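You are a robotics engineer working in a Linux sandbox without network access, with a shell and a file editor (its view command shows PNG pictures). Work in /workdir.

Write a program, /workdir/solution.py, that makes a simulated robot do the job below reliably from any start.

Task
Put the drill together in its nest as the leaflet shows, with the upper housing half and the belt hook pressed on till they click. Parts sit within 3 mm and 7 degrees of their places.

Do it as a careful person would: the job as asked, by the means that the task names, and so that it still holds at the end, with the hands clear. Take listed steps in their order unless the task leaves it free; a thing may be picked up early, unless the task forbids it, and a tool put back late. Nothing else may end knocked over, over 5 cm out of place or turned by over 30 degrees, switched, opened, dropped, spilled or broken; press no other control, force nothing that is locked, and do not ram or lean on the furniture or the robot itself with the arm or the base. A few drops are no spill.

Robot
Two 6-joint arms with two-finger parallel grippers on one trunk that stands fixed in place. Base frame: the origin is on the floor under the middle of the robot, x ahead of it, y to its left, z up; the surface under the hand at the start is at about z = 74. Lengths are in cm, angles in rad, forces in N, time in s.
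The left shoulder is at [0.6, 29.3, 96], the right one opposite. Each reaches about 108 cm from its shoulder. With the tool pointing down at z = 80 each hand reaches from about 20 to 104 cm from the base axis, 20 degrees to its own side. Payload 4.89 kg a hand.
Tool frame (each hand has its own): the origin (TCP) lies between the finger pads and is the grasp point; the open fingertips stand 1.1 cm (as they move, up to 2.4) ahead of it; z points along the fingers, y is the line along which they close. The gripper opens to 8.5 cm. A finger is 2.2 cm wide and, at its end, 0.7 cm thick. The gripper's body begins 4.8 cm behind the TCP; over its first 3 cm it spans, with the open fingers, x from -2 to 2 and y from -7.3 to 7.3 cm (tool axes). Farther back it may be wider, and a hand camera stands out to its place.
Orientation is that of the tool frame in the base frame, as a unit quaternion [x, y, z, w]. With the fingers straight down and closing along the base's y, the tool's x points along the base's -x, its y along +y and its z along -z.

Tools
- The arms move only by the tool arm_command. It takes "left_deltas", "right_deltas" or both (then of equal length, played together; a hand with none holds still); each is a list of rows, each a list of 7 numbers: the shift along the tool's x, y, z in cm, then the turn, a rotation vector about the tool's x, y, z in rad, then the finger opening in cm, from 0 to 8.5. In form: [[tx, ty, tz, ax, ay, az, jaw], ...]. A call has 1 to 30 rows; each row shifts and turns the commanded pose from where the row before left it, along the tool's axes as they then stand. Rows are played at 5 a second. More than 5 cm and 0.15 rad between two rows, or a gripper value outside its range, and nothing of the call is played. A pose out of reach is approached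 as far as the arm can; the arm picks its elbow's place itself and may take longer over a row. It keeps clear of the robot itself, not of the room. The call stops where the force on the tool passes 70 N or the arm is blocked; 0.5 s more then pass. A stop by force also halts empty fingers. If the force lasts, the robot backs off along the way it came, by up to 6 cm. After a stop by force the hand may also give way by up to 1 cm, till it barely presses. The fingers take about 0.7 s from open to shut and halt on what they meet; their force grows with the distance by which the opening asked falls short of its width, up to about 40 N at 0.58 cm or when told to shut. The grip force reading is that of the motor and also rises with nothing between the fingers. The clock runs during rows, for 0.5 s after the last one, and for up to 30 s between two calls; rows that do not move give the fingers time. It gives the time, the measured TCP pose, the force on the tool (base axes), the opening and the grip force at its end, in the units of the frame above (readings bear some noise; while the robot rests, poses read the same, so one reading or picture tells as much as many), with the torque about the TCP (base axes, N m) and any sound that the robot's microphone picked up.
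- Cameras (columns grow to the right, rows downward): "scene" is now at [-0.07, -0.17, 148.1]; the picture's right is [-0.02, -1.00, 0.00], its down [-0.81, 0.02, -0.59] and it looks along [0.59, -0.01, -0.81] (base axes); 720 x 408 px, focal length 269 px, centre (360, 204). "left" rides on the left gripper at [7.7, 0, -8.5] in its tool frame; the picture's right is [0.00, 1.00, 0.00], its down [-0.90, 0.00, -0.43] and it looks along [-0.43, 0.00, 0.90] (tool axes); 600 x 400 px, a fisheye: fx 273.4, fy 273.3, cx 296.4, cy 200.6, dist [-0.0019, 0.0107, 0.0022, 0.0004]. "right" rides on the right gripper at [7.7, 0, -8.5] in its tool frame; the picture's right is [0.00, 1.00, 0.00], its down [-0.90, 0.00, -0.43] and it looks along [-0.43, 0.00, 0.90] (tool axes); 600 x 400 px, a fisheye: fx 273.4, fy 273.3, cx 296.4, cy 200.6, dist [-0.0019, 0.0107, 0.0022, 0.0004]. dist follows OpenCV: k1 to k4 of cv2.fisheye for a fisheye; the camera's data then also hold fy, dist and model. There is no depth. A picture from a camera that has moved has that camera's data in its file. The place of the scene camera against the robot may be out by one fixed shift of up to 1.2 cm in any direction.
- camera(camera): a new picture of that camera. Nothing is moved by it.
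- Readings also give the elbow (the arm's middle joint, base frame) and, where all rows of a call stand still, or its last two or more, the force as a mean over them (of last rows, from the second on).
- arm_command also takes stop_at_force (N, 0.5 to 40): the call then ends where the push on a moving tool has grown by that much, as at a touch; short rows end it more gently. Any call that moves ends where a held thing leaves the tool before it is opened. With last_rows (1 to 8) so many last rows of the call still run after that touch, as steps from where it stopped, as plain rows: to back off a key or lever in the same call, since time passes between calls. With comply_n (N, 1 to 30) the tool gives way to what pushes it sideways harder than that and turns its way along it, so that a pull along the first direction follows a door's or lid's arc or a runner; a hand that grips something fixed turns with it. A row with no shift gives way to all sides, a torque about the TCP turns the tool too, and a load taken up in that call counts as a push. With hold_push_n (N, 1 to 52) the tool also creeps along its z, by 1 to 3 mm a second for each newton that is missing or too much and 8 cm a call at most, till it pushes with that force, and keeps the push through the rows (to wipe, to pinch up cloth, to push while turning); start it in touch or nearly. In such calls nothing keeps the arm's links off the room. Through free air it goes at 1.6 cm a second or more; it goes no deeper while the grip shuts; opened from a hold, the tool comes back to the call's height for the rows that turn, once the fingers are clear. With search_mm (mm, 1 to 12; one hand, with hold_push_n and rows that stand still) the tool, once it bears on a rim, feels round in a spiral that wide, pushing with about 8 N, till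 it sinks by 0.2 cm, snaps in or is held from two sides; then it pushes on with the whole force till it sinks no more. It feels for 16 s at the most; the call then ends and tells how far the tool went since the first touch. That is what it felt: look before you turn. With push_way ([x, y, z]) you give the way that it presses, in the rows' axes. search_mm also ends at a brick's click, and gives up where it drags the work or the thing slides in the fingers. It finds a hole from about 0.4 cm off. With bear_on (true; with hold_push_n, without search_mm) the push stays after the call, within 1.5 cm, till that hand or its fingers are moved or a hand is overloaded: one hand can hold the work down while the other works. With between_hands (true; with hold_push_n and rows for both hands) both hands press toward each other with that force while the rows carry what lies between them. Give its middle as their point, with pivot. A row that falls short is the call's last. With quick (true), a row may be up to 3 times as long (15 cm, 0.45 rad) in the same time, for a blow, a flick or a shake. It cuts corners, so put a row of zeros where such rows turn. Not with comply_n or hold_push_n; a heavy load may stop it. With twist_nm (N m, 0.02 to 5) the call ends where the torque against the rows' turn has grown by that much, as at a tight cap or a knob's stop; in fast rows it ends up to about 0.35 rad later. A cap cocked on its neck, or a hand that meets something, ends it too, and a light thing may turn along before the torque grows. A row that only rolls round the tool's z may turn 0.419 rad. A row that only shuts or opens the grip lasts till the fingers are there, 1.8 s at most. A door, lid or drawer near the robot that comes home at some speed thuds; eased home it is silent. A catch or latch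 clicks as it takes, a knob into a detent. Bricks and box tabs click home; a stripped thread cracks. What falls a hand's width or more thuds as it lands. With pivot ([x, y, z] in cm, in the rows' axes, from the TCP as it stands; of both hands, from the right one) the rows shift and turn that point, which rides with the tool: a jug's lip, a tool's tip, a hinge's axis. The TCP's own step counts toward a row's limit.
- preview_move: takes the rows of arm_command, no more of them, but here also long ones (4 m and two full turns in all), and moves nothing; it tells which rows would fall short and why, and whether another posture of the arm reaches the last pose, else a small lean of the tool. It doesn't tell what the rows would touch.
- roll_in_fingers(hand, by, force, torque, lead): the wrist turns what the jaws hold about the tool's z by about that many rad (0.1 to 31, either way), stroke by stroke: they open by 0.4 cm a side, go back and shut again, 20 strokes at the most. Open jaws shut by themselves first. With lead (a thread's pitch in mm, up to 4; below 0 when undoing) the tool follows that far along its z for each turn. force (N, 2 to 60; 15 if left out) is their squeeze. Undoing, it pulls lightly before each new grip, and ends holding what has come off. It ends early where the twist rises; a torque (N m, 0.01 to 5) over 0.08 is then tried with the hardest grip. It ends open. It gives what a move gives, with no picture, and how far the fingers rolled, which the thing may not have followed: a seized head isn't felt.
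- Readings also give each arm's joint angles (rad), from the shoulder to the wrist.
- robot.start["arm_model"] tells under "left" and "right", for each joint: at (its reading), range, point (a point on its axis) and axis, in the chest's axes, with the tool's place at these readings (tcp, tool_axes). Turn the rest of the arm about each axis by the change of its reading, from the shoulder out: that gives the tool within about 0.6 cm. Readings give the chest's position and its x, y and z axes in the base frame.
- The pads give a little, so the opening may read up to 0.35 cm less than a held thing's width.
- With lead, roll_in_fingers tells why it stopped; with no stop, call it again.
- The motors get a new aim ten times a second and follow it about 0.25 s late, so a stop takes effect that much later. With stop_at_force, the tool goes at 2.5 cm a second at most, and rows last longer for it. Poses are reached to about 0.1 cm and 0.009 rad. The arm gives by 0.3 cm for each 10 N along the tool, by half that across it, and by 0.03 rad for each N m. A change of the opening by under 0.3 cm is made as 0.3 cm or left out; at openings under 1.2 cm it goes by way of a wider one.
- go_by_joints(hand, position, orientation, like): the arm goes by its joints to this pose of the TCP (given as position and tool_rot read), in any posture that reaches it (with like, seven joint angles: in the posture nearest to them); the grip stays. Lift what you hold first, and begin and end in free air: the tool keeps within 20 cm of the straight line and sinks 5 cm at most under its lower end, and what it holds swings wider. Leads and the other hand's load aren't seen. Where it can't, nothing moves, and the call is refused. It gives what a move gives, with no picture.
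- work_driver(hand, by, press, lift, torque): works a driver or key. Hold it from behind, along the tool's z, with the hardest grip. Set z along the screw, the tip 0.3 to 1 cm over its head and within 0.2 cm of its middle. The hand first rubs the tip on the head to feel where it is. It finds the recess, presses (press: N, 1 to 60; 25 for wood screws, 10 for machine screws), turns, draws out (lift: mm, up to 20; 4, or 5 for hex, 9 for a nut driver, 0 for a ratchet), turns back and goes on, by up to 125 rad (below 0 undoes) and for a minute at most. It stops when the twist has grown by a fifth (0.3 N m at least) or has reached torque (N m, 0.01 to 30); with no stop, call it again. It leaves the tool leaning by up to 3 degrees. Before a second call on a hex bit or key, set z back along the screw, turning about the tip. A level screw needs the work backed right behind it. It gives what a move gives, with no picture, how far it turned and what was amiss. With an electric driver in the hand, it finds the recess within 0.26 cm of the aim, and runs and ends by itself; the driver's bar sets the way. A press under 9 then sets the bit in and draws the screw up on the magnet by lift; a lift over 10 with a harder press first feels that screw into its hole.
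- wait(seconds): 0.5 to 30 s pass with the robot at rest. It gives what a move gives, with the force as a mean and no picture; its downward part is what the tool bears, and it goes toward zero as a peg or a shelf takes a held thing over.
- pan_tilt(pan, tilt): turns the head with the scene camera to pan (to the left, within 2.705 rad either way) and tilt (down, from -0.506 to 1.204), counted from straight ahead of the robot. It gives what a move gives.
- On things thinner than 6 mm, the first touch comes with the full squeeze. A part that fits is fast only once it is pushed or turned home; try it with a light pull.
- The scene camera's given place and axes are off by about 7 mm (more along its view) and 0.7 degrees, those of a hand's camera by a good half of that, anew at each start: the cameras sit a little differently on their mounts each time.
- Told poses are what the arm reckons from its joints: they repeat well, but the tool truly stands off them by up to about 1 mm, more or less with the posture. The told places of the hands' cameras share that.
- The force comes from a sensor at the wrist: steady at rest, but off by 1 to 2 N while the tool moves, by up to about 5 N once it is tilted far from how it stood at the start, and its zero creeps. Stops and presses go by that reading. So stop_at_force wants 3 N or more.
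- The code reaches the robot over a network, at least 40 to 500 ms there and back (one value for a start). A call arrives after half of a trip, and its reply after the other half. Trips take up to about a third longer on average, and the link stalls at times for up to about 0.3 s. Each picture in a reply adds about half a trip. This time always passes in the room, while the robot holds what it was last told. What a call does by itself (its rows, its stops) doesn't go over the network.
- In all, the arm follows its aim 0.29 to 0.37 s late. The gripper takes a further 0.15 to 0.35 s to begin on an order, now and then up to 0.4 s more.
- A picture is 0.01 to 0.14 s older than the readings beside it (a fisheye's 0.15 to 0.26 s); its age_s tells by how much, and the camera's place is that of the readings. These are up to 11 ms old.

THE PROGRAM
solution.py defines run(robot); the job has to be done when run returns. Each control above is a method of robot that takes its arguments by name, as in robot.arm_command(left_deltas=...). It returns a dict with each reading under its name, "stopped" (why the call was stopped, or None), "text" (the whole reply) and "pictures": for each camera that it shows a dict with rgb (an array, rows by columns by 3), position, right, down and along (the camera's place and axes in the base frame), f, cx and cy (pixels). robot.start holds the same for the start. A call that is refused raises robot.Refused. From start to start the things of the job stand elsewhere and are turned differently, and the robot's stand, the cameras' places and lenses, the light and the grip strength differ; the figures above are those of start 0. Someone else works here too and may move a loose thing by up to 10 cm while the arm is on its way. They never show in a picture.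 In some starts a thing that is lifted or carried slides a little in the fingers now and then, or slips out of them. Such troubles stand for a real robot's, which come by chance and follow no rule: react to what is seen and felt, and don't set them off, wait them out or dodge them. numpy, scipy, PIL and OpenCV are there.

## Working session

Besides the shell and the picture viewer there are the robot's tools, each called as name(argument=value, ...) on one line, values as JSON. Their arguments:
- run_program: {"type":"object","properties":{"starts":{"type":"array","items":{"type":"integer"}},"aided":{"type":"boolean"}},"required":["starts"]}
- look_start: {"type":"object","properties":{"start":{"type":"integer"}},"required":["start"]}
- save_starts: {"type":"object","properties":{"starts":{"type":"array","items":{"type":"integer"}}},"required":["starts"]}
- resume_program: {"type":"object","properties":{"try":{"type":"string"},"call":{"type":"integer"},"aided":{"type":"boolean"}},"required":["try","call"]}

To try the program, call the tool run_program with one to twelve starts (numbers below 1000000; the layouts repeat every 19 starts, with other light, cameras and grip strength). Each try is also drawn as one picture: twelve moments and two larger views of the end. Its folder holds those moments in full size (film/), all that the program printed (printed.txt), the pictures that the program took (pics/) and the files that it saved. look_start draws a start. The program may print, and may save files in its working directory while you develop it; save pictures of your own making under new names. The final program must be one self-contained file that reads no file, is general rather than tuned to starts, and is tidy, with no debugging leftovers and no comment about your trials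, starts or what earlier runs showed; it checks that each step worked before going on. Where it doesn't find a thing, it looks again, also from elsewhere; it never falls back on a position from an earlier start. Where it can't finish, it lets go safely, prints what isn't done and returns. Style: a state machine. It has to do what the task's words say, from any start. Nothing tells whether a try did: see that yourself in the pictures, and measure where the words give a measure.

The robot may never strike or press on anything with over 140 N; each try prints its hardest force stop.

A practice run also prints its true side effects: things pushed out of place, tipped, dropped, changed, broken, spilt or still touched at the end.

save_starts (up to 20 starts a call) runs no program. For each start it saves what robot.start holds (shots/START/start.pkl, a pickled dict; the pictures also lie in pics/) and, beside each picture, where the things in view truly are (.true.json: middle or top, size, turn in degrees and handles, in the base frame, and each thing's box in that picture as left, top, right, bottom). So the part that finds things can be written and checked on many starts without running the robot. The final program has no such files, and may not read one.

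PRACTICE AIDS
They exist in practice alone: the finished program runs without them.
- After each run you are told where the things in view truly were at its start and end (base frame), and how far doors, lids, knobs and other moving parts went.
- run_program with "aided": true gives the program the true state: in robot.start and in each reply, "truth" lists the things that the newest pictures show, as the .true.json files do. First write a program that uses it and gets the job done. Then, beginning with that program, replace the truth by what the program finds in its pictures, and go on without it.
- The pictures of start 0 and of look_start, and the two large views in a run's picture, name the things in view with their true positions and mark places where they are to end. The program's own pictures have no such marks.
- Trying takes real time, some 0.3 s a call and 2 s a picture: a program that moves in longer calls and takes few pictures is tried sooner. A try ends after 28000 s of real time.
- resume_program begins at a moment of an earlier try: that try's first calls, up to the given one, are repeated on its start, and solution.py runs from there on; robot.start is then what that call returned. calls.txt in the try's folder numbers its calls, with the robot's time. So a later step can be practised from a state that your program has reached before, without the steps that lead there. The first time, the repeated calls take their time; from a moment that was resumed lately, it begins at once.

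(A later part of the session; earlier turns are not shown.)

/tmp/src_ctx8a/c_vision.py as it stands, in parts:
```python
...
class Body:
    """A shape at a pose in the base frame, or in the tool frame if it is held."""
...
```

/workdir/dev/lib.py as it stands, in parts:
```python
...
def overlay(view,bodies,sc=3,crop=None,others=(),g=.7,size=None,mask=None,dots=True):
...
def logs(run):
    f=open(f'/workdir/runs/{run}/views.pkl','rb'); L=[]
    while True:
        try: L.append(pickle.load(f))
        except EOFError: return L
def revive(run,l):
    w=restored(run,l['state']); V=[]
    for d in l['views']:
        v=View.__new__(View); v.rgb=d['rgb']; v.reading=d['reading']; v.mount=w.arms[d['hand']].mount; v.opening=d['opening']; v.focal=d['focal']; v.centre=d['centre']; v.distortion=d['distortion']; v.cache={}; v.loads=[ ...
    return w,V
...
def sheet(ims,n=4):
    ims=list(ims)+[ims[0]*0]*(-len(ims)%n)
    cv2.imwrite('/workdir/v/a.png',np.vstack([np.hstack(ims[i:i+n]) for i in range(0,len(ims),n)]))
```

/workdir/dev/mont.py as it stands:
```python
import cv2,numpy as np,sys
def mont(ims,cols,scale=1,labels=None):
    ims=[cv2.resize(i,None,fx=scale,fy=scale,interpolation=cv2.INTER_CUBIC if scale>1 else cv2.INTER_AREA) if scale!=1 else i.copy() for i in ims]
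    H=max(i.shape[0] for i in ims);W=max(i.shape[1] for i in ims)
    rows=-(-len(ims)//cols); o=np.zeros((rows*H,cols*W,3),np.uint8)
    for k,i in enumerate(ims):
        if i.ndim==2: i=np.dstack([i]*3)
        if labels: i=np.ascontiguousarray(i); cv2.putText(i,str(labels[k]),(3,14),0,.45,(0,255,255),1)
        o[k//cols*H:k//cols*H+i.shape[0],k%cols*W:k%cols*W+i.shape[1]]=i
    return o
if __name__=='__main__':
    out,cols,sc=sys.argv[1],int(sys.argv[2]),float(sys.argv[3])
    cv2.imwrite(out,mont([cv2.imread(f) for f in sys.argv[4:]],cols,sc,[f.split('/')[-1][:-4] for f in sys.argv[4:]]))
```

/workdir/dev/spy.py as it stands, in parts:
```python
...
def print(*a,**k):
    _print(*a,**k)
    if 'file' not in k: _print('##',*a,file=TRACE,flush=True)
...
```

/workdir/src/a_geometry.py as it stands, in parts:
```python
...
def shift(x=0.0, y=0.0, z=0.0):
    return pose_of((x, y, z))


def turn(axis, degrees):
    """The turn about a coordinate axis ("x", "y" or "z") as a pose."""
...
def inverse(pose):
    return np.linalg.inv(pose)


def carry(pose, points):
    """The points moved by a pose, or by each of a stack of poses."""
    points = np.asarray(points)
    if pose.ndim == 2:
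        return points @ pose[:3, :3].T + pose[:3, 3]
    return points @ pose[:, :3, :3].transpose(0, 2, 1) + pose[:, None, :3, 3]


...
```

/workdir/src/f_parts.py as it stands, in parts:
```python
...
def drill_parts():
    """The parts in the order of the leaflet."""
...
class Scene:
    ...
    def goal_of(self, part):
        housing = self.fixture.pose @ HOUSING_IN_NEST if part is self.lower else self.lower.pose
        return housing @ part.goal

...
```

```bash
cd /workdir/dev; export OMP_NUM_THREADS=1 OPENBLAS_NUM_THREADS=1; cat > t60.py <<'EOF'
from lib import *
run='036_start203'
ims=[]
for l in logs(run):
    if l['name']=='gear selector' and l['tag'] in('seat','measure') and l['n']>310:
        w,V=revive(run,l); t=l['truth'].get('gear selector'); print(l['n'],l['tag'],t and {k:t[k] for k in t if k not in('box','name')})
        print('   lower',l['truth']['lower housing half']['centre'],l['truth']['lower housing half']['yaw'])
        if l['tag']=='seat':
            p=w.scene.parts[6]; g=w.scene.goal_of(p)
            for v in V:
                ims.append(overlay(v,[],crop=(g[:3,3],2.2),size=300))
                ims.append(overlay(v,[Body(p.shape,l['pose'])],crop=(g[:3,3],2.2),size=300))
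sheet(ims,4)
EOF
python t60.py
```

```text
323 seat {'centre': [75.0, -3.3, 78.7], 'size': [2.4, 0.9, 1.8], 'yaw': -90.0, 'tilt': 18, 'foot_top_z': [77.7, 79.7]}
   lower [64.9, -1.4, 77.2] -90.0
327 measure {'centre': [75.0, -3.3, 78.7], 'size': [2.4, 0.9, 1.8], 'yaw': -90.0, 'tilt': 18, 'foot_top_z': [77.7, 79.7]}
   lower [64.9, -1.4, 77.2] -90.0
336 measure {'centre': [75.0, -3.3, 78.7], 'size': [2.4, 0.9, 1.8], 'yaw': -90.0, 'tilt': 18, 'foot_top_z': [77.7, 79.7]}
   lower [64.9, -1.4, 77.2] -90.0
340 measure {'centre': [75.0, -3.3, 78.7], 'size': [2.4, 0.9, 1.8], 'yaw': -90.0, 'tilt': 18, 'foot_top_z': [77.7, 79.7]}
   lower [64.9, -1.4, 77.2] -90.0
345 measure {'centre': [75.0, -3.3, 78.7], 'size': [2.4, 0.9, 1.8], 'yaw': -90.0, 'tilt': 18, 'foot_top_z': [77.7, 79.7]}
   lower [64.9, -1.4, 77.2] -90.0
349 measure {'centre': [75.0, -3.3, 78.7], 'size': [2.4, 0.9, 1.8], 'yaw': -90.0, 'tilt': 18, 'foot_top_z': [77.7, 79.7]}
   lower [64.9, -1.4, 77.2] -90.0
377 seat {'centre': [74.9, -3.3, 78.8], 'size': [2.4, 0.9, 1.8], 'yaw': -91.0, 'tilt': 8, 'foot_top_z': [77.8, 79.7]}
   lower [65.0, -1.4, 77.1] -90.0
413 seat {'centre': [75.0, -3.3, 78.8], 'size': [2.4, 0.9, 1.8], 'yaw': -91.0, 'tilt': 9, 'foot_top_z': [77.8, 79.7]}
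   lower [65.0, -1.4, 77.1] -91.0
```

View /workdir/v/a.png

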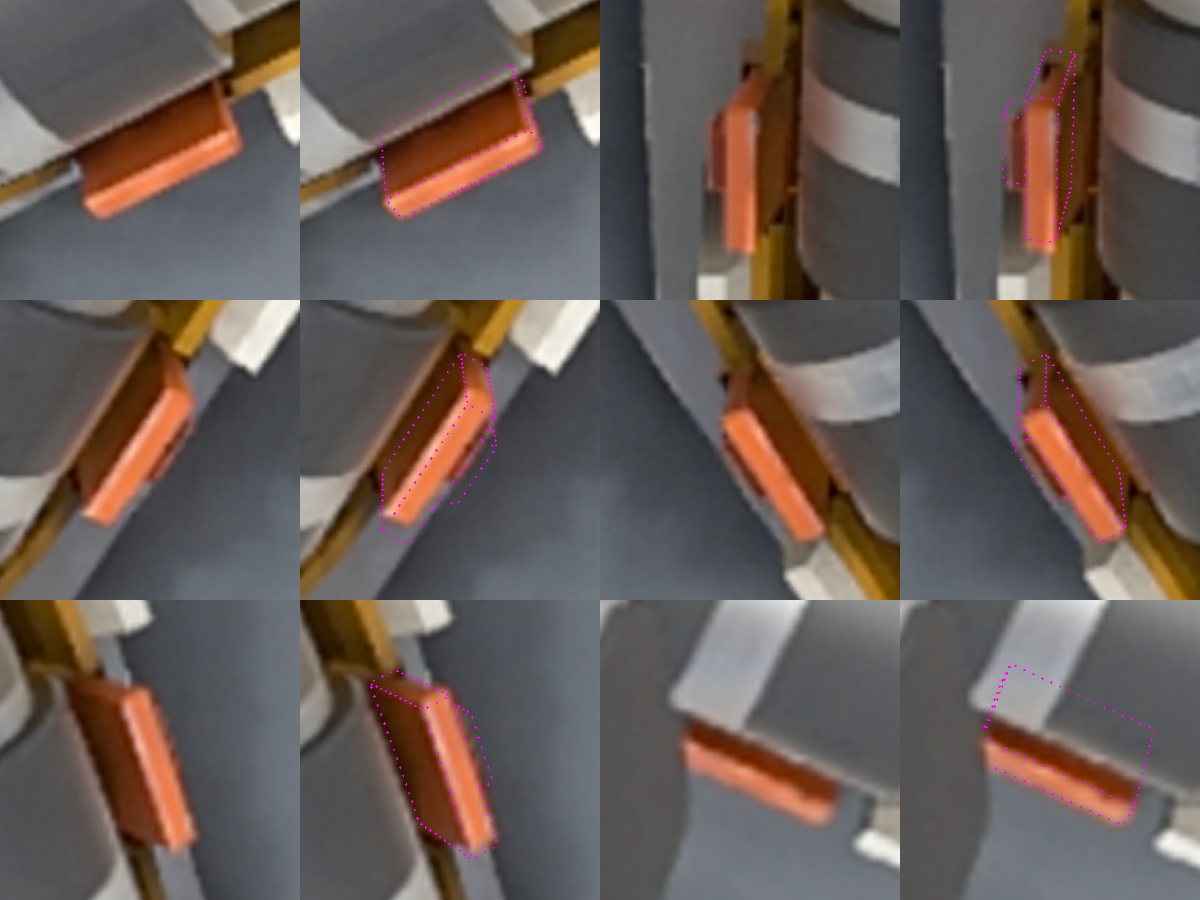

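```bash
cd /workdir/dev; export OMP_NUM_THREADS=1 OPENBLAS_NUM_THREADS=1; cat > t61.py <<'EOF'
from lib import *
run='036_start203'
for l in logs(run):
    if l['n']>400:
        t=l['truth'].get('gear selector'); print(l['n'],l['tag'],l['name'],t and {k:t[k] for k in t if k not in('box','name')})
EOF
python t61.py; cat ../src/g_plans.py; cd ..; grep -h "seat gear\|search gear\|touch gear" runs/0[23]*/trace.txt | cut -c1-130 | grep -B2 "t31\|t18$" | head -30
```

```text
409 seat reversing bar {'centre': [75.0, -3.3, 78.8], 'size': [2.4, 0.9, 1.8], 'yaw': -91.0, 'tilt': 9, 'foot_top_z': [77.8, 79.7]}
413 seat drive unit {'centre': [75.0, -3.3, 78.8], 'size': [2.4, 0.9, 1.8], 'yaw': -91.0, 'tilt': 9, 'foot_top_z': [77.8, 79.7]}
413 seat speed trigger {'centre': [75.0, -3.3, 78.8], 'size': [2.4, 0.9, 1.8], 'yaw': -91.0, 'tilt': 9, 'foot_top_z': [77.8, 79.7]}
413 seat motor controller {'centre': [75.0, -3.3, 78.8], 'size': [2.4, 0.9, 1.8], 'yaw': -91.0, 'tilt': 9, 'foot_top_z': [77.8, 79.7]}
413 seat terminal block {'centre': [75.0, -3.3, 78.8], 'size': [2.4, 0.9, 1.8], 'yaw': -91.0, 'tilt': 9, 'foot_top_z': [77.8, 79.7]}
413 seat lamp module {'centre': [75.0, -3.3, 78.8], 'size': [2.4, 0.9, 1.8], 'yaw': -91.0, 'tilt': 9, 'foot_top_z': [77.8, 79.7]}
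413 seat gear selector {'centre': [75.0, -3.3, 78.8], 'size': [2.4, 0.9, 1.8], 'yaw': -91.0, 'tilt': 9, 'foot_top_z': [77.8, 79.7]}
413 seat reversing bar {'centre': [75.0, -3.3, 78.8], 'size': [2.4, 0.9, 1.8], 'yaw': -91.0, 'tilt': 9, 'foot_top_z': [77.8, 79.7]}
417 seat reversing bar {'centre': [75.0, -3.3, 78.8], 'size': [2.4, 0.9, 1.8], 'yaw': -91.0, 'tilt': 9, 'foot_top_z': [77.8, 79.7]}
422 measure upper housing half {'centre': [75.0, -3.3, 78.8], 'size': [2.4, 0.9, 1.8], 'yaw': -91.0, 'tilt': 9, 'foot_top_z': [77.8, 79.7]}
434 in hand upper housing half {'centre': [75.0, -3.3, 78.8], 'size': [2.4, 0.9, 1.8], 'yaw': -91.0, 'tilt': 9, 'foot_top_z': [77.8, 79.7]}
438 in hand upper housing half {'centre': [75.0, -3.3, 78.8], 'size': [2.4, 0.9, 1.8], 'yaw': -91.0, 'tilt': 9, 'foot_top_z': [77.8, 79.7]}
438 base lower housing half {'centre': [75.0, -3.3, 78.8], 'size': [2.4, 0.9, 1.8], 'yaw': -91.0, 'tilt': 9, 'foot_top_z': [77.8, 79.7]}
452 seat upper housing half {'centre': [75.0, -3.3, 78.8], 'size': [2.4, 0.9, 1.8], 'yaw': -90.0, 'tilt': 11, 'foot_top_z': [77.8, 79.7]}
456 measure belt hook {'centre': [75.0, -3.3, 78.8], 'size': [2.4, 0.9, 1.8], 'yaw': -90.0, 'tilt': 11, 'foot_top_z': [77.8, 79.7]}
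466 in hand belt hook {'centre': [75.0, -3.3, 78.8], 'size': [2.4, 0.9, 1.8], 'yaw': -90.0, 'tilt': 11, 'foot_top_z': [77.8, 79.7]}
466 base upper housing half {'centre': [75.0, -3.3, 78.8], 'size': [2.4, 0.9, 1.8], 'yaw': -90.0, 'tilt': 11, 'foot_top_z': [77.8, 79.7]}
484 seat belt hook {'centre': [74.9, -3.0, 78.7], 'size': [2.4, 0.9, 1.8], 'yaw': -90.0, 'tilt': 16, 'foot_top_z': [77.7, 79.7]}
# ----------------------------------------------------------------------------
# Planning how to take a part and where to put it.
# ----------------------------------------------------------------------------

APPROACH = 2.5      # The last stretch to a part goes along the fingers.
ROOM_FOR_DRILL = Shape([box((-7, 14.5), (4, 10.5), (-5, 5), "orange"), box((-5, 5), (-10.5, 4), (-5, 5), "orange")],
                       spacing=1.0, patch=1.0)
LET_GO = 0.7        # How much wider than a part the fingers open to let it go.


class Grip:
    """A pose of the tool in a part's frame, with the width between the pads and the
    middle of what they cover."""

    def __init__(self, pose, width, pinch, worth, final):
        self.pose, self.width, self.pinch, self.worth, self.final = pose, width, pinch, worth, final
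        self.tips = carry(pose, [(x, y * (width / 2 + 1), finger_reach(width)) for x in (-1.1, 1.1) for y in (-1, 1)])


@functools.lru_cache(maxsize=None)
def grips_on(part):
    """The grips whose pads cover enough of a handle's faces."""
    grips = []
    for handle in part.handles:
        for name, sign, pitch in itertools.product(handle.axes, (1, -1), range(0, 360, 15)):
            axis = "xyz".index(name)
            closing, along = sign * np.eye(3)[axis], np.eye(3)[axis - 1]
            turned = pose_of(rotation=np.c_[np.cross(closing, along), closing, along]) @ turn("y", pitch)
            face = (np.indices((11, 11, 11)).reshape(3, -1).T - 5) / 5.5
            x, _, z = (face[face[:, axis] == 0] * handle.half @ turned[:3, :3]).T
            width, area = 2 * handle.half[axis], 4 * handle.half.prod() / handle.half[axis]
            asides = (0, 0.4, -0.4, 0.7, -0.7, 1.0, -1.0) if part.small else (0,)
            for aside, tip in itertools.product(asides, np.arange(z.min(), z.max() + 0.5, 0.12)):
                held = (abs(x - aside) < 1.1) & (z < tip) & (z > tip - 3)
                if area * held.mean() > (0.07 if part.small else 0.9):
                    worth = np.log(min(area * held.mean(), 2.5)) - 0.5 * abs(aside) - 0.05 * abs(tip) - handle.cost
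                    pose = handle.pose @ turned @ shift(aside, 0, tip - finger_reach(width))
                    pinch = carry(handle.pose @ turned, (x[held].mean(), 0, z[held].mean()))
                    grips.append(Grip(pose, width, pinch, worth, name in handle.final))
    return grips


class Plan:
    """An arm takes a part by a grip and brings it to a target pose."""

    def __init__(self, arm, part, grip, opening, target, final):
        self.arm, self.part, self.grip, self.opening = arm, part, grip, opening
        self.aim, self.target, self.final = target, target, final
        self.misses = 0

    def tool_at_target(self):
        return self.target @ inverse(self.arm.load.pose)

    def height_left(self):
        return self.arm.pose[2, 3] - self.tool_at_target()[2, 3]


class Planner:
    """Finds the plans that keep hands and parts clear of everything else."""

    def __init__(self, scene, arms):
        self.scene, self.arms = scene, arms

    @staticmethod
    def fits(arm, tools, opening, obstacles, margin):
        return (all(arm.stands_clear(tool, obstacles) for tool in (tools[0], shift(z=9) @ tools[0]))
                and all(clearance(hand_at(tool, opening), obstacles, margin) >= margin for tool in tools))

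    def opening_for(self, arm, pose, grip, obstacles, margin):
        """The opening with which the arm can get at a part, if there is one."""
        tool = pose @ grip.pose
        before = tool @ shift(z=-APPROACH)
        if not self.fits(arm, [tool], grip.width, obstacles, min(margin, 0.12)):
            return None
        for extra in (1.6, 0.8):
            way = [tool @ shift(z=-margin), before, *(shift(z=z) @ p for p in (tool, before) for z in (2, 4.5))]
            if self.fits(arm, way, grip.width + extra, obstacles, margin):
                return grip.width + extra
        return None

    def can_put(self, arm, tool, grip, obstacles, margin):
        way = [shift(z=z) @ tool for z in (0, 1.5, 3.5, 6)]
        return self.fits(arm, way, grip.width + LET_GO, obstacles, margin)

    def candidates(self, part, pose, target, final):
        """The grips that point downward at both ends of a move, the best first."""
        grips = [g for g in grips_on(part) if g.final or not final]
        poses, tips = np.array([g.pose for g in grips]), np.array([g.tips for g in grips])
        worth = np.array([g.worth for g in grips])
        for place, limit, cost in ((pose, 65, 0.012), (target, 32 if final else 65, 0.05 if final else 0.02)):
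            tools = place @ poses
            lean = np.degrees(np.arccos(-tools[:, 2, 2].clip(-1, 1)))
            floor = Body(part.shape, place).lowest() - (0 if place is target else 0.5)
            if final and place is target and part.small:
                floor = max(floor, self.scene.lower.position[2])
            room = carry(place, tips)[..., 2].min(1) - floor
            bad = (lean > limit) | (abs(tools[:, 2, 1]) > 0.55) | (room < 0.08)
            worth = np.where(bad, -np.inf, worth - cost * lean - (0 if final else 4) * (0.35 - room).clip(0))
        return [(worth[i], grips[i]) for i in np.argsort(-worth) if np.isfinite(worth[i])]

    def best(self, part, pose, targets, final, obstacles):
        """The best plan that brings a part from a pose to one of the targets."""
        options = [(worth + arm.ease(pose @ grip.pose) + arm.ease(target @ grip.pose), arm, grip, target)
                   for target in targets for worth, grip in self.candidates(part, pose, target, final)
                   for arm in self.arms]
        options = sorted((o for o in options if np.isfinite(o[0])), key=lambda o: -o[0])
        opening_for = functools.lru_cache(maxsize=None)(
            lambda arm, grip, margin: self.opening_for(arm, pose, grip, obstacles, margin))
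        for margin, slack in ((0.4, 0.8), (0.15, 9)):
            for worth, arm, grip, target in options:
                if worth < options[0][0] - slack:
                    break
                if opening_for(arm, grip, margin) and self.can_put(arm, target @ grip.pose, grip, obstacles, 0.07):
                    return Plan(arm, part, grip, opening_for(arm, grip, margin), target, final)
        return None

    def direct(self, part, pose, obstacles):
        """A plan that puts a part straight into its place."""
        target = shift(z=part.drop) @ self.scene.goal_of(part)
        return self.best(part, pose, [target @ twin for twin in part.twins], True, obstacles)

    def room_for_drill(self):
        return Body(ROOM_FOR_DRILL, self.scene.fixture.pose @ HOUSING_IN_NEST)

    def free_spots(self, part, rest, obstacles):
        """Poses on the bare table with room for the hand all round, the handiest first."""
        frame = self.scene.fixture.pose
        room = 4.5 if part.small else 3.0
        places = carry(frame, np.stack(np.meshgrid(*(np.arange(a + 9, b - 9, 3.0) for a, b in BENCH), [0]), -1))
        places = [p for p in places.reshape(-1, 3)
                  if all(np.isfinite(arm.ease(shift(*p[:2], TABLE + 2) @ DOWN)) for arm in self.arms)]
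        places.sort(key=lambda p: np.linalg.norm(p[:2] - (50, 0)) + 0.4 * np.linalg.norm(p - part.position))
        for place in places:
            poses = [shift(*place[:2]) @ turn("z", yaw) @ lying(part.shape, rest, TABLE) for yaw in range(0, 360, 45)]
            poses = [p for p in poses
                     if all(gap(Body(part.shape, p), o, room) >= room for o in [*obstacles, self.room_for_drill()])]
            if poses:
                yield poses

    def aside(self, part, obstacles):
        """A plan that lays a part on a free spot, set upright or nearer to it if it can."""
        for rest in rests_towards_upright(part, part.pose):
            twins = [t for t in part.twins if (rest @ t)[2, :3] @ part.pose[2, :3] > -0.25]
            twins = {tuple((rest @ t)[2, :3].round() + 0): t for t in twins}.values()
            for spots in itertools.islice(self.free_spots(part, rest, obstacles), 0, 12, 4):
                plan = self.best(part, part.pose, [s @ t for s in spots for t in twins], False, obstacles)
                if plan:
                    return plan
        return None

    def for_part(self, part, final, obstacles):
        return (final and self.direct(part, part.pose, obstacles)) or self.aside(part, obstacles)

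    def blocker(self, part, final):
        """The loose part without which there would be a plan for this one."""
        near = sorted(self.scene.loose(part), key=lambda other: gap(part, other, 8))
        return next((other for other in near if gap(part, other, 8) < 8
                     and self.for_part(part, final, self.scene.bodies(part, other))), None)

    def spot_for_load(self, plan):
        """A free spot on which an arm can lay down what it holds."""
        arm, obstacles = plan.arm, self.scene.bodies()
        for rest in rests_towards_upright(plan.part, arm.pose @ arm.load.pose):
            for spots in itertools.islice(self.free_spots(plan.part, rest, obstacles), 8):
                for spot in sorted(spots, key=lambda s: -arm.ease(s @ inverse(arm.load.pose))):
                    tool = spot @ inverse(arm.load.pose)
                    if (self.can_put(arm, tool, plan.grip, obstacles, 0.02)
                            and arm.route_to(shift(z=4) @ tool, obstacles)):
                        return spot
        return None


def rests_towards_upright(part, pose):
    """The rests that a part can be given in one move, the most upright first."""
    up = pose[2, :3]
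    rests = [rest @ twin for rest in (part.stance, *part.rests[1:]) for twin in part.twins]
    upright = max(part.twins, key=lambda twin: twin[2, :3] @ up)
    near = sorted((r for r in rests if r[2, :3] @ up > -0.25),
                  key=lambda r: -(r[2, :3] @ upright[2, :3] + 0.3 * r[2, :3] @ up))
    return near[:1] + [r for r in near[1:] if r[2, :3] @ up > 0.85][:1] or [part.stance]
279 seat gear off=[ 0.07  0.09 -0.06] angle=9.73 q=0.44 q2=0.54 | e-t[ 0.11 -0.05 -0.06] t0
283 seat gear off=[-0.03 -0.04 -0.1 ] angle=0.47 q=0.55 q2=0.55 | e-t[ 0.01  0.05 -0.1 ] t0
392 seat gear off=[0.24 0.24 0.46] angle=31.26 q=0.24 q2=0.71 | e-t[-0.03 -0.08  0.16] t31
396 seat gear off=[0.22 0.23 0.43] angle=29.18 q=0.09 q2=0.64 | e-t[-0.05 -0.04  0.13] t31
--
314 touch gear left=0.28 stopped=True force=[-0.2  1.5  0.8]
315 search gear off=[-0.15 -0.08 -0.16] | right joints allow a turn about the tool's z of: [2.618, -3.316] the right tool went sin
323 seat gear off=[-0.04  0.24 -0.44] angle=9.93 q=0.20 q2=0.56 | e-t[ 0.18 -0.1  -0.34] t18
```

```bash
cd /workdir/dev; export OMP_NUM_THREADS=1 OPENBLAS_NUM_THREADS=1
cat > fin.py <<'EOF'
"""last true pose of each part against its place in the lower half"""
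from lib import *
P=drill_parts()
for pre in sys.argv[1:]:
  for r in sorted(glob.glob(f'/workdir/runs/{pre}*/views.pkl')):
    run=r.split('/')[-2]; L=logs(run)
    if not L: continue
    last={}
    for l in L:
        for n,t in l['truth'].items():
            if n not in last or last[n][0]!=t: last[n]=(t,l['truth'].get('lower housing half'),l['n'])
    s=''
    for p in P:
        if p.name not in last: s+=f' {p.name[:5]}:?'; continue
        t,lo,n=last[p.name]
        H=shift(*lo['centre'])@turn('z',lo['yaw'])@shift(*-P[0].shape.middle)
        d=carry(inverse(H),np.array(t['centre']))-carry(p.goal,p.shape.middle)
        tilt=min(t['tilt'],180-t['tilt']) if 'drive' not in p.name else 0
        yaw=(t['yaw']-lo['yaw']+90)%180-90
        if p is P[0]: s+=f" lower{t['centre']} y{t['yaw']}"
        elif np.linalg.norm(d)>.2 or tilt>2 or abs(yaw)>2: s+=f" | {p.name[:5]} {d.round(1)} t{tilt} y{yaw:.0f}"
    print(run,L[-1]['n'],s)
EOF
python fin.py 025 026 029 031 034 035 036; cd ..; for f in runs/0[23]*/trace.txt; do grep -h "touch gear\|search gear\|seat gear" $f | cut -c1-120 | grep -B1 -A1 "search gear" | sed "s|^|$(echo $f | cut -d/ -f2) |"; done
```

```text
025_start20 353  lower[79.9, 8.8, 77.1] y-90.0 | drive [ 0.2 -0.1 -0. ] t0 y0 | speed [-0.1 -0.2 -0.1] t0 y0 | gear  [  7.9 -36.5   0. ] t3 y-46 | rever [ 61.9 -12.   -0.7] t0 y0 | upper [-19.6   4.4  -4. ] t0 y-29 | belt  [ 11.2 -14.1  -8. ] t0 y-80
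025_start31 450  lower[69.9, 3.7, 77.1] y-90.0 | drive [ 0.2 -0.1 -0. ] t0 y0 | gear  [-0.  -0.2 -0.1] t0 y0
026_start23 376  lower[79.9, -1.3, 77.1] y-90.0 | drive [ 0.3  0.  -0. ] t0 y0
026_start32 499  lower[64.9, -1.2, 77.1] y-90.0 | drive [ 0.2 -0.2 -0.1] t0 y0
026_start34 470  lower[59.9, 3.8, 77.1] y-90.0 | drive [ 0.2 -0.1 -0.1] t0 y0
029_start27 413  lower[75.0, 8.8, 77.1] y-90.0
029_start29 384  lower[75.0, 3.7, 77.1] y-90.0 | drive [ 0.3 -0.2 -0. ] t0 y0 | rever [ 0.1 -0.2 -0.1] t1 y-3 | belt  [-0.1 -0.1 -0. ] t0 y0
029_start39 429  lower[79.9, 8.8, 77.1] y-90.0 | gear  [-0.1 -0.2 -0.1] t0 y0
029_start40 388  lower[59.9, 8.8, 77.1] y-90.0 | drive [ 0.2 -0.1 -0.1] t0 y0
029_start41 458  lower[75.0, 8.8, 77.1] y-90.0 | belt  [-0.1 -0.1 -0. ] t0 y1
031_start52 495  lower[60.0, 8.7, 77.1] y-90.0 | termi [ 43.1 -19.3  -2.3] t0 y-32 | lamp  [56.8  1.5 -2.2] t0 y-32 | gear  [ 49.  -30.9  -2.8] t0 y-60 | rever [ 61.7 -17.8  -0.3] t0 y-2 | upper [-20.5 -10.   -3.6] t0 y-3 | belt  [ -3.  -15.6  -7.6] t0 y4
031_start54 364  lower[70.0, 3.7, 77.1] y-90.0 | drive [ 0.3 -0.2 -0. ] t0 y0
031_start56 425  lower[65.0, -1.2, 77.1] y-90.0 | drive [ 0.2 -0.1 -0.1] t0 y0 | lamp  [-0.1 -0.2 -0.1] t0 y1 | belt  [-0.1 -0.1 -0. ] t0 y1
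031_start57 340  lower[60.0, -6.3, 77.1] y-90.0 | drive [ 0.2 -0.1 -0.1] t0 y0 | belt  [-0.1 -0.1 -0. ] t0 y-1
031_start93 345  lower[65.0, 8.8, 77.1] y-90.0
034_start109 386  lower[59.9, 8.8, 77.1] y-90.0 | drive [ 0.2 -0.1 -0. ] t0 y0
034_start44 389  lower[60.0, -16.3, 77.1] y-90.0 | drive [ 0.3 -0.1 -0.1] t0 y0
034_start49 382  lower[75.0, 3.7, 77.1] y-90.0 | lamp  [-0.1 -0.2 -0.1] t0 y-1
034_start50 375  lower[70.0, 3.8, 77.1] y-90.0 | drive [ 0.1 -0.2 -0. ] t0 y0
034_start71 360  lower[60.0, 8.8, 77.1] y-90.0 | drive [ 0.1 -0.2 -0. ] t0 y0 | termi [-0.1 -0.2 -0.1] t0 y-1
035_start60 484  lower[75.0, 8.7, 77.1] y-91.0 | rever [-0.1 -0.2 -0.1] t0 y0
035_start61 357  lower[80.0, -1.2, 77.1] y-90.0 | drive [ 0.2 -0.1 -0. ] t0 y0
035_start62 348  lower[80.0, 3.8, 77.1] y-90.0 | drive [ 0.1 -0.2 -0. ] t0 y0
035_start65 315  lower[75.0, 8.8, 77.1] y-90.0 | rever [-0.  -0.2 -0.1] t1 y3
035_start72 438  lower[60.0, 3.8, 77.1] y-90.0 | drive [ 0.3 -0.1 -0.1] t0 y0
036_start200 370  lower[75.0, 3.8, 77.1] y-90.0
036_start201 375  lower[75.0, 3.7, 77.1] y-90.0 | drive [ 0.2 -0.1 -0.1] t0 y0
036_start202 378  lower[70.0, 3.8, 77.1] y-90.0 | drive [ 0.2 -0.2 -0. ] t0 y0
036_start203 484  lower[64.9, -1.2, 77.1] y-90.0 | gear  [-0.   0.  -0.2] t16 y0
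036_start204 394  lower[59.9, 8.7, 77.1] y-90.0
036_start203 314 touch gear left=0.28 stopped=True force=[-0.2  1.5  0.8]
036_start203 315 search gear off=[-0.15 -0.08 -0.16] | right joints allow a turn about the tool's z of: [2.618, -3.316] the right too
036_start203 323 seat gear off=[-0.04  0.24 -0.44] angle=9.93 q=0.20 q2=0.56 | e-t[ 0.18 -0.1  -0.34] t18
036_start203 368 touch gear left=0.86 stopped=True force=[ 1.   0.8 -0.5]
036_start203 369 search gear off=[-0.08  0.25  0.04] | right joints allow a turn about the tool's z of: [2.618, -3.316] the right too
036_start203 377 seat gear off=[-0.   -0.09  0.07] angle=0.70 q=0.30 q2=0.30 | e-t[ 0.17 -0.2   0.08] t8
```

```bash
cd /workdir/dev; export OMP_NUM_THREADS=1 OPENBLAS_NUM_THREADS=1; cat > t62.py <<'EOF'
from lib import *
P=drill_parts(); d=P[1]
print(d.shape.low,d.shape.high,P[0].shape.low,P[0].shape.high)
R=[];S=[]
for r in sorted(glob.glob('/workdir/runs/03[456]*/views.pkl')):
    run=r.split('/')[-2]
    for l in logs(run):
        if l['name']=='drive unit' and l['tag'] in('measure','seat'):
            t=l['truth'][l['name']]; e=carry(inverse(l['pose']),np.array(t['centre']))-d.shape.middle
            (R if l['tag']=='measure' else S).append(e)
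print(t); print(l['truth']['lower housing half']); print(list(l['truth']))
print('measure',np.mean(R,0),np.std(R,0),'seat',np.mean(S,0),np.std(S,0))
EOF
python t62.py; grep -h "seat drive" ../runs/03[456]*/trace.txt | cut -c1-60 | head -40
```

```text
[-9.6 -2.5 -2.5] [8.95 2.5  2.5 ] [ -6.2  -10.12  -4.04] [6.2  9.85 0.5 ]
{'name': 'drive unit', 'centre': [66.8, 3.7, 78.7], 'size': [19.4, 5.1, 5.1], 'yaw': -90.0, 'tilt': 12, 'foot_top_z': [75.7, 81.8]}
{'name': 'lower housing half', 'centre': [59.9, 8.7, 77.1], 'size': [12.4, 20.2, 4.5], 'yaw': -90.0, 'tilt': 0, 'foot_top_z': [74.8, 79.3]}
['lower housing half', 'drive unit', 'speed trigger', 'motor controller', 'terminal block', 'lamp module', 'gear selector', 'reversing bar', 'upper housing half', 'belt hook', 'leaflet']
measure [ 0.19 -0.01  0.03] [0.07 0.07 0.07] seat [ 0.19 -0.    0.02] [0.08 0.05 0.06]
138 seat drive off=[0.03 0.02 0.07] angle=1.02 q=0.50 q2=0.5
326 seat drive off=[ 0.02 -0.03  0.08] angle=0.45 q=0.54 q2=
149 seat drive off=[ 0.07 -0.01 -0.02] angle=0.49 q=0.64 q2=
327 seat drive off=[-0.05 -0.03 -0.01] angle=0.31 q=0.58 q2=
132 seat drive off=[-0.17 -0.01 -0.01] angle=0.11 q=0.56 q2=
297 seat drive off=[-0.18 -0.    0.  ] angle=0.15 q=0.49 q2=
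107 seat drive off=[-0.07 -0.05  0.02] angle=0.48 q=0.49 q2=
310 seat drive off=[-0.06 -0.01 -0.04] angle=0.19 q=0.54 q2=
132 seat drive off=[-0.16  0.01 -0.06] angle=0.16 q=0.58 q2=
300 seat drive off=[-0.13 -0.01 -0.06] angle=0.14 q=0.57 q2=
101 seat drive off=[-0.05  0.02  0.07] angle=0.21 q=0.55 q2=
390 seat drive off=[-0.19  0.05 -0.02] angle=0.63 q=0.62 q2=
127 seat drive off=[-0.04 -0.01  0.01] angle=0.25 q=0.56 q2=
295 seat drive off=[-0.03  0.   -0.01] angle=0.44 q=0.52 q2=
100 seat drive off=[-0.1  -0.01  0.01] angle=0.23 q=0.57 q2=
288 seat drive off=[-0.1  -0.03 -0.01] angle=0.36 q=0.57 q2=
 83 seat drive off=[-0.06  0.01 -0.03] angle=0.11 q=0.56 q2=
253 seat drive off=[-0.04  0.01 -0.03] angle=0.10 q=0.56 q2=
127 seat drive off=[ 0.04 -0.    0.05] angle=0.43 q=0.58 q2=
375 seat drive off=[ 0.04  0.   -0.04] angle=0.09 q=0.66 q2=
107 seat drive off=[-0.13  0.01 -0.02] angle=0.22 q=0.61 q2=
307 seat drive off=[-0.12 -0.02  0.05] angle=0.06 q=0.63 q2=
130 seat drive off=[-0.04 -0.01 -0.03] angle=0.11 q=0.58 q2=
310 seat drive off=[-0.2  -0.02 -0.09] angle=0.20 q=0.59 q2=
117 seat drive off=[-0.01 -0.05 -0.01] angle=0.23 q=0.58 q2=
311 seat drive off=[-0.01 -0.04 -0.04] angle=0.39 q=0.63 q2=
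135 seat drive off=[-0.   -0.01  0.03] angle=0.87 q=0.51 q2=
413 seat drive off=[-0.1  -0.03 -0.15] angle=0.23 q=0.46 q2=
134 seat drive off=[-0.21 -0.03 -0.05] angle=0.17 q=0.58 q2=
304 seat drive off=[-0.19  0.01 -0.07] angle=0.24 q=0.62 q2=
```

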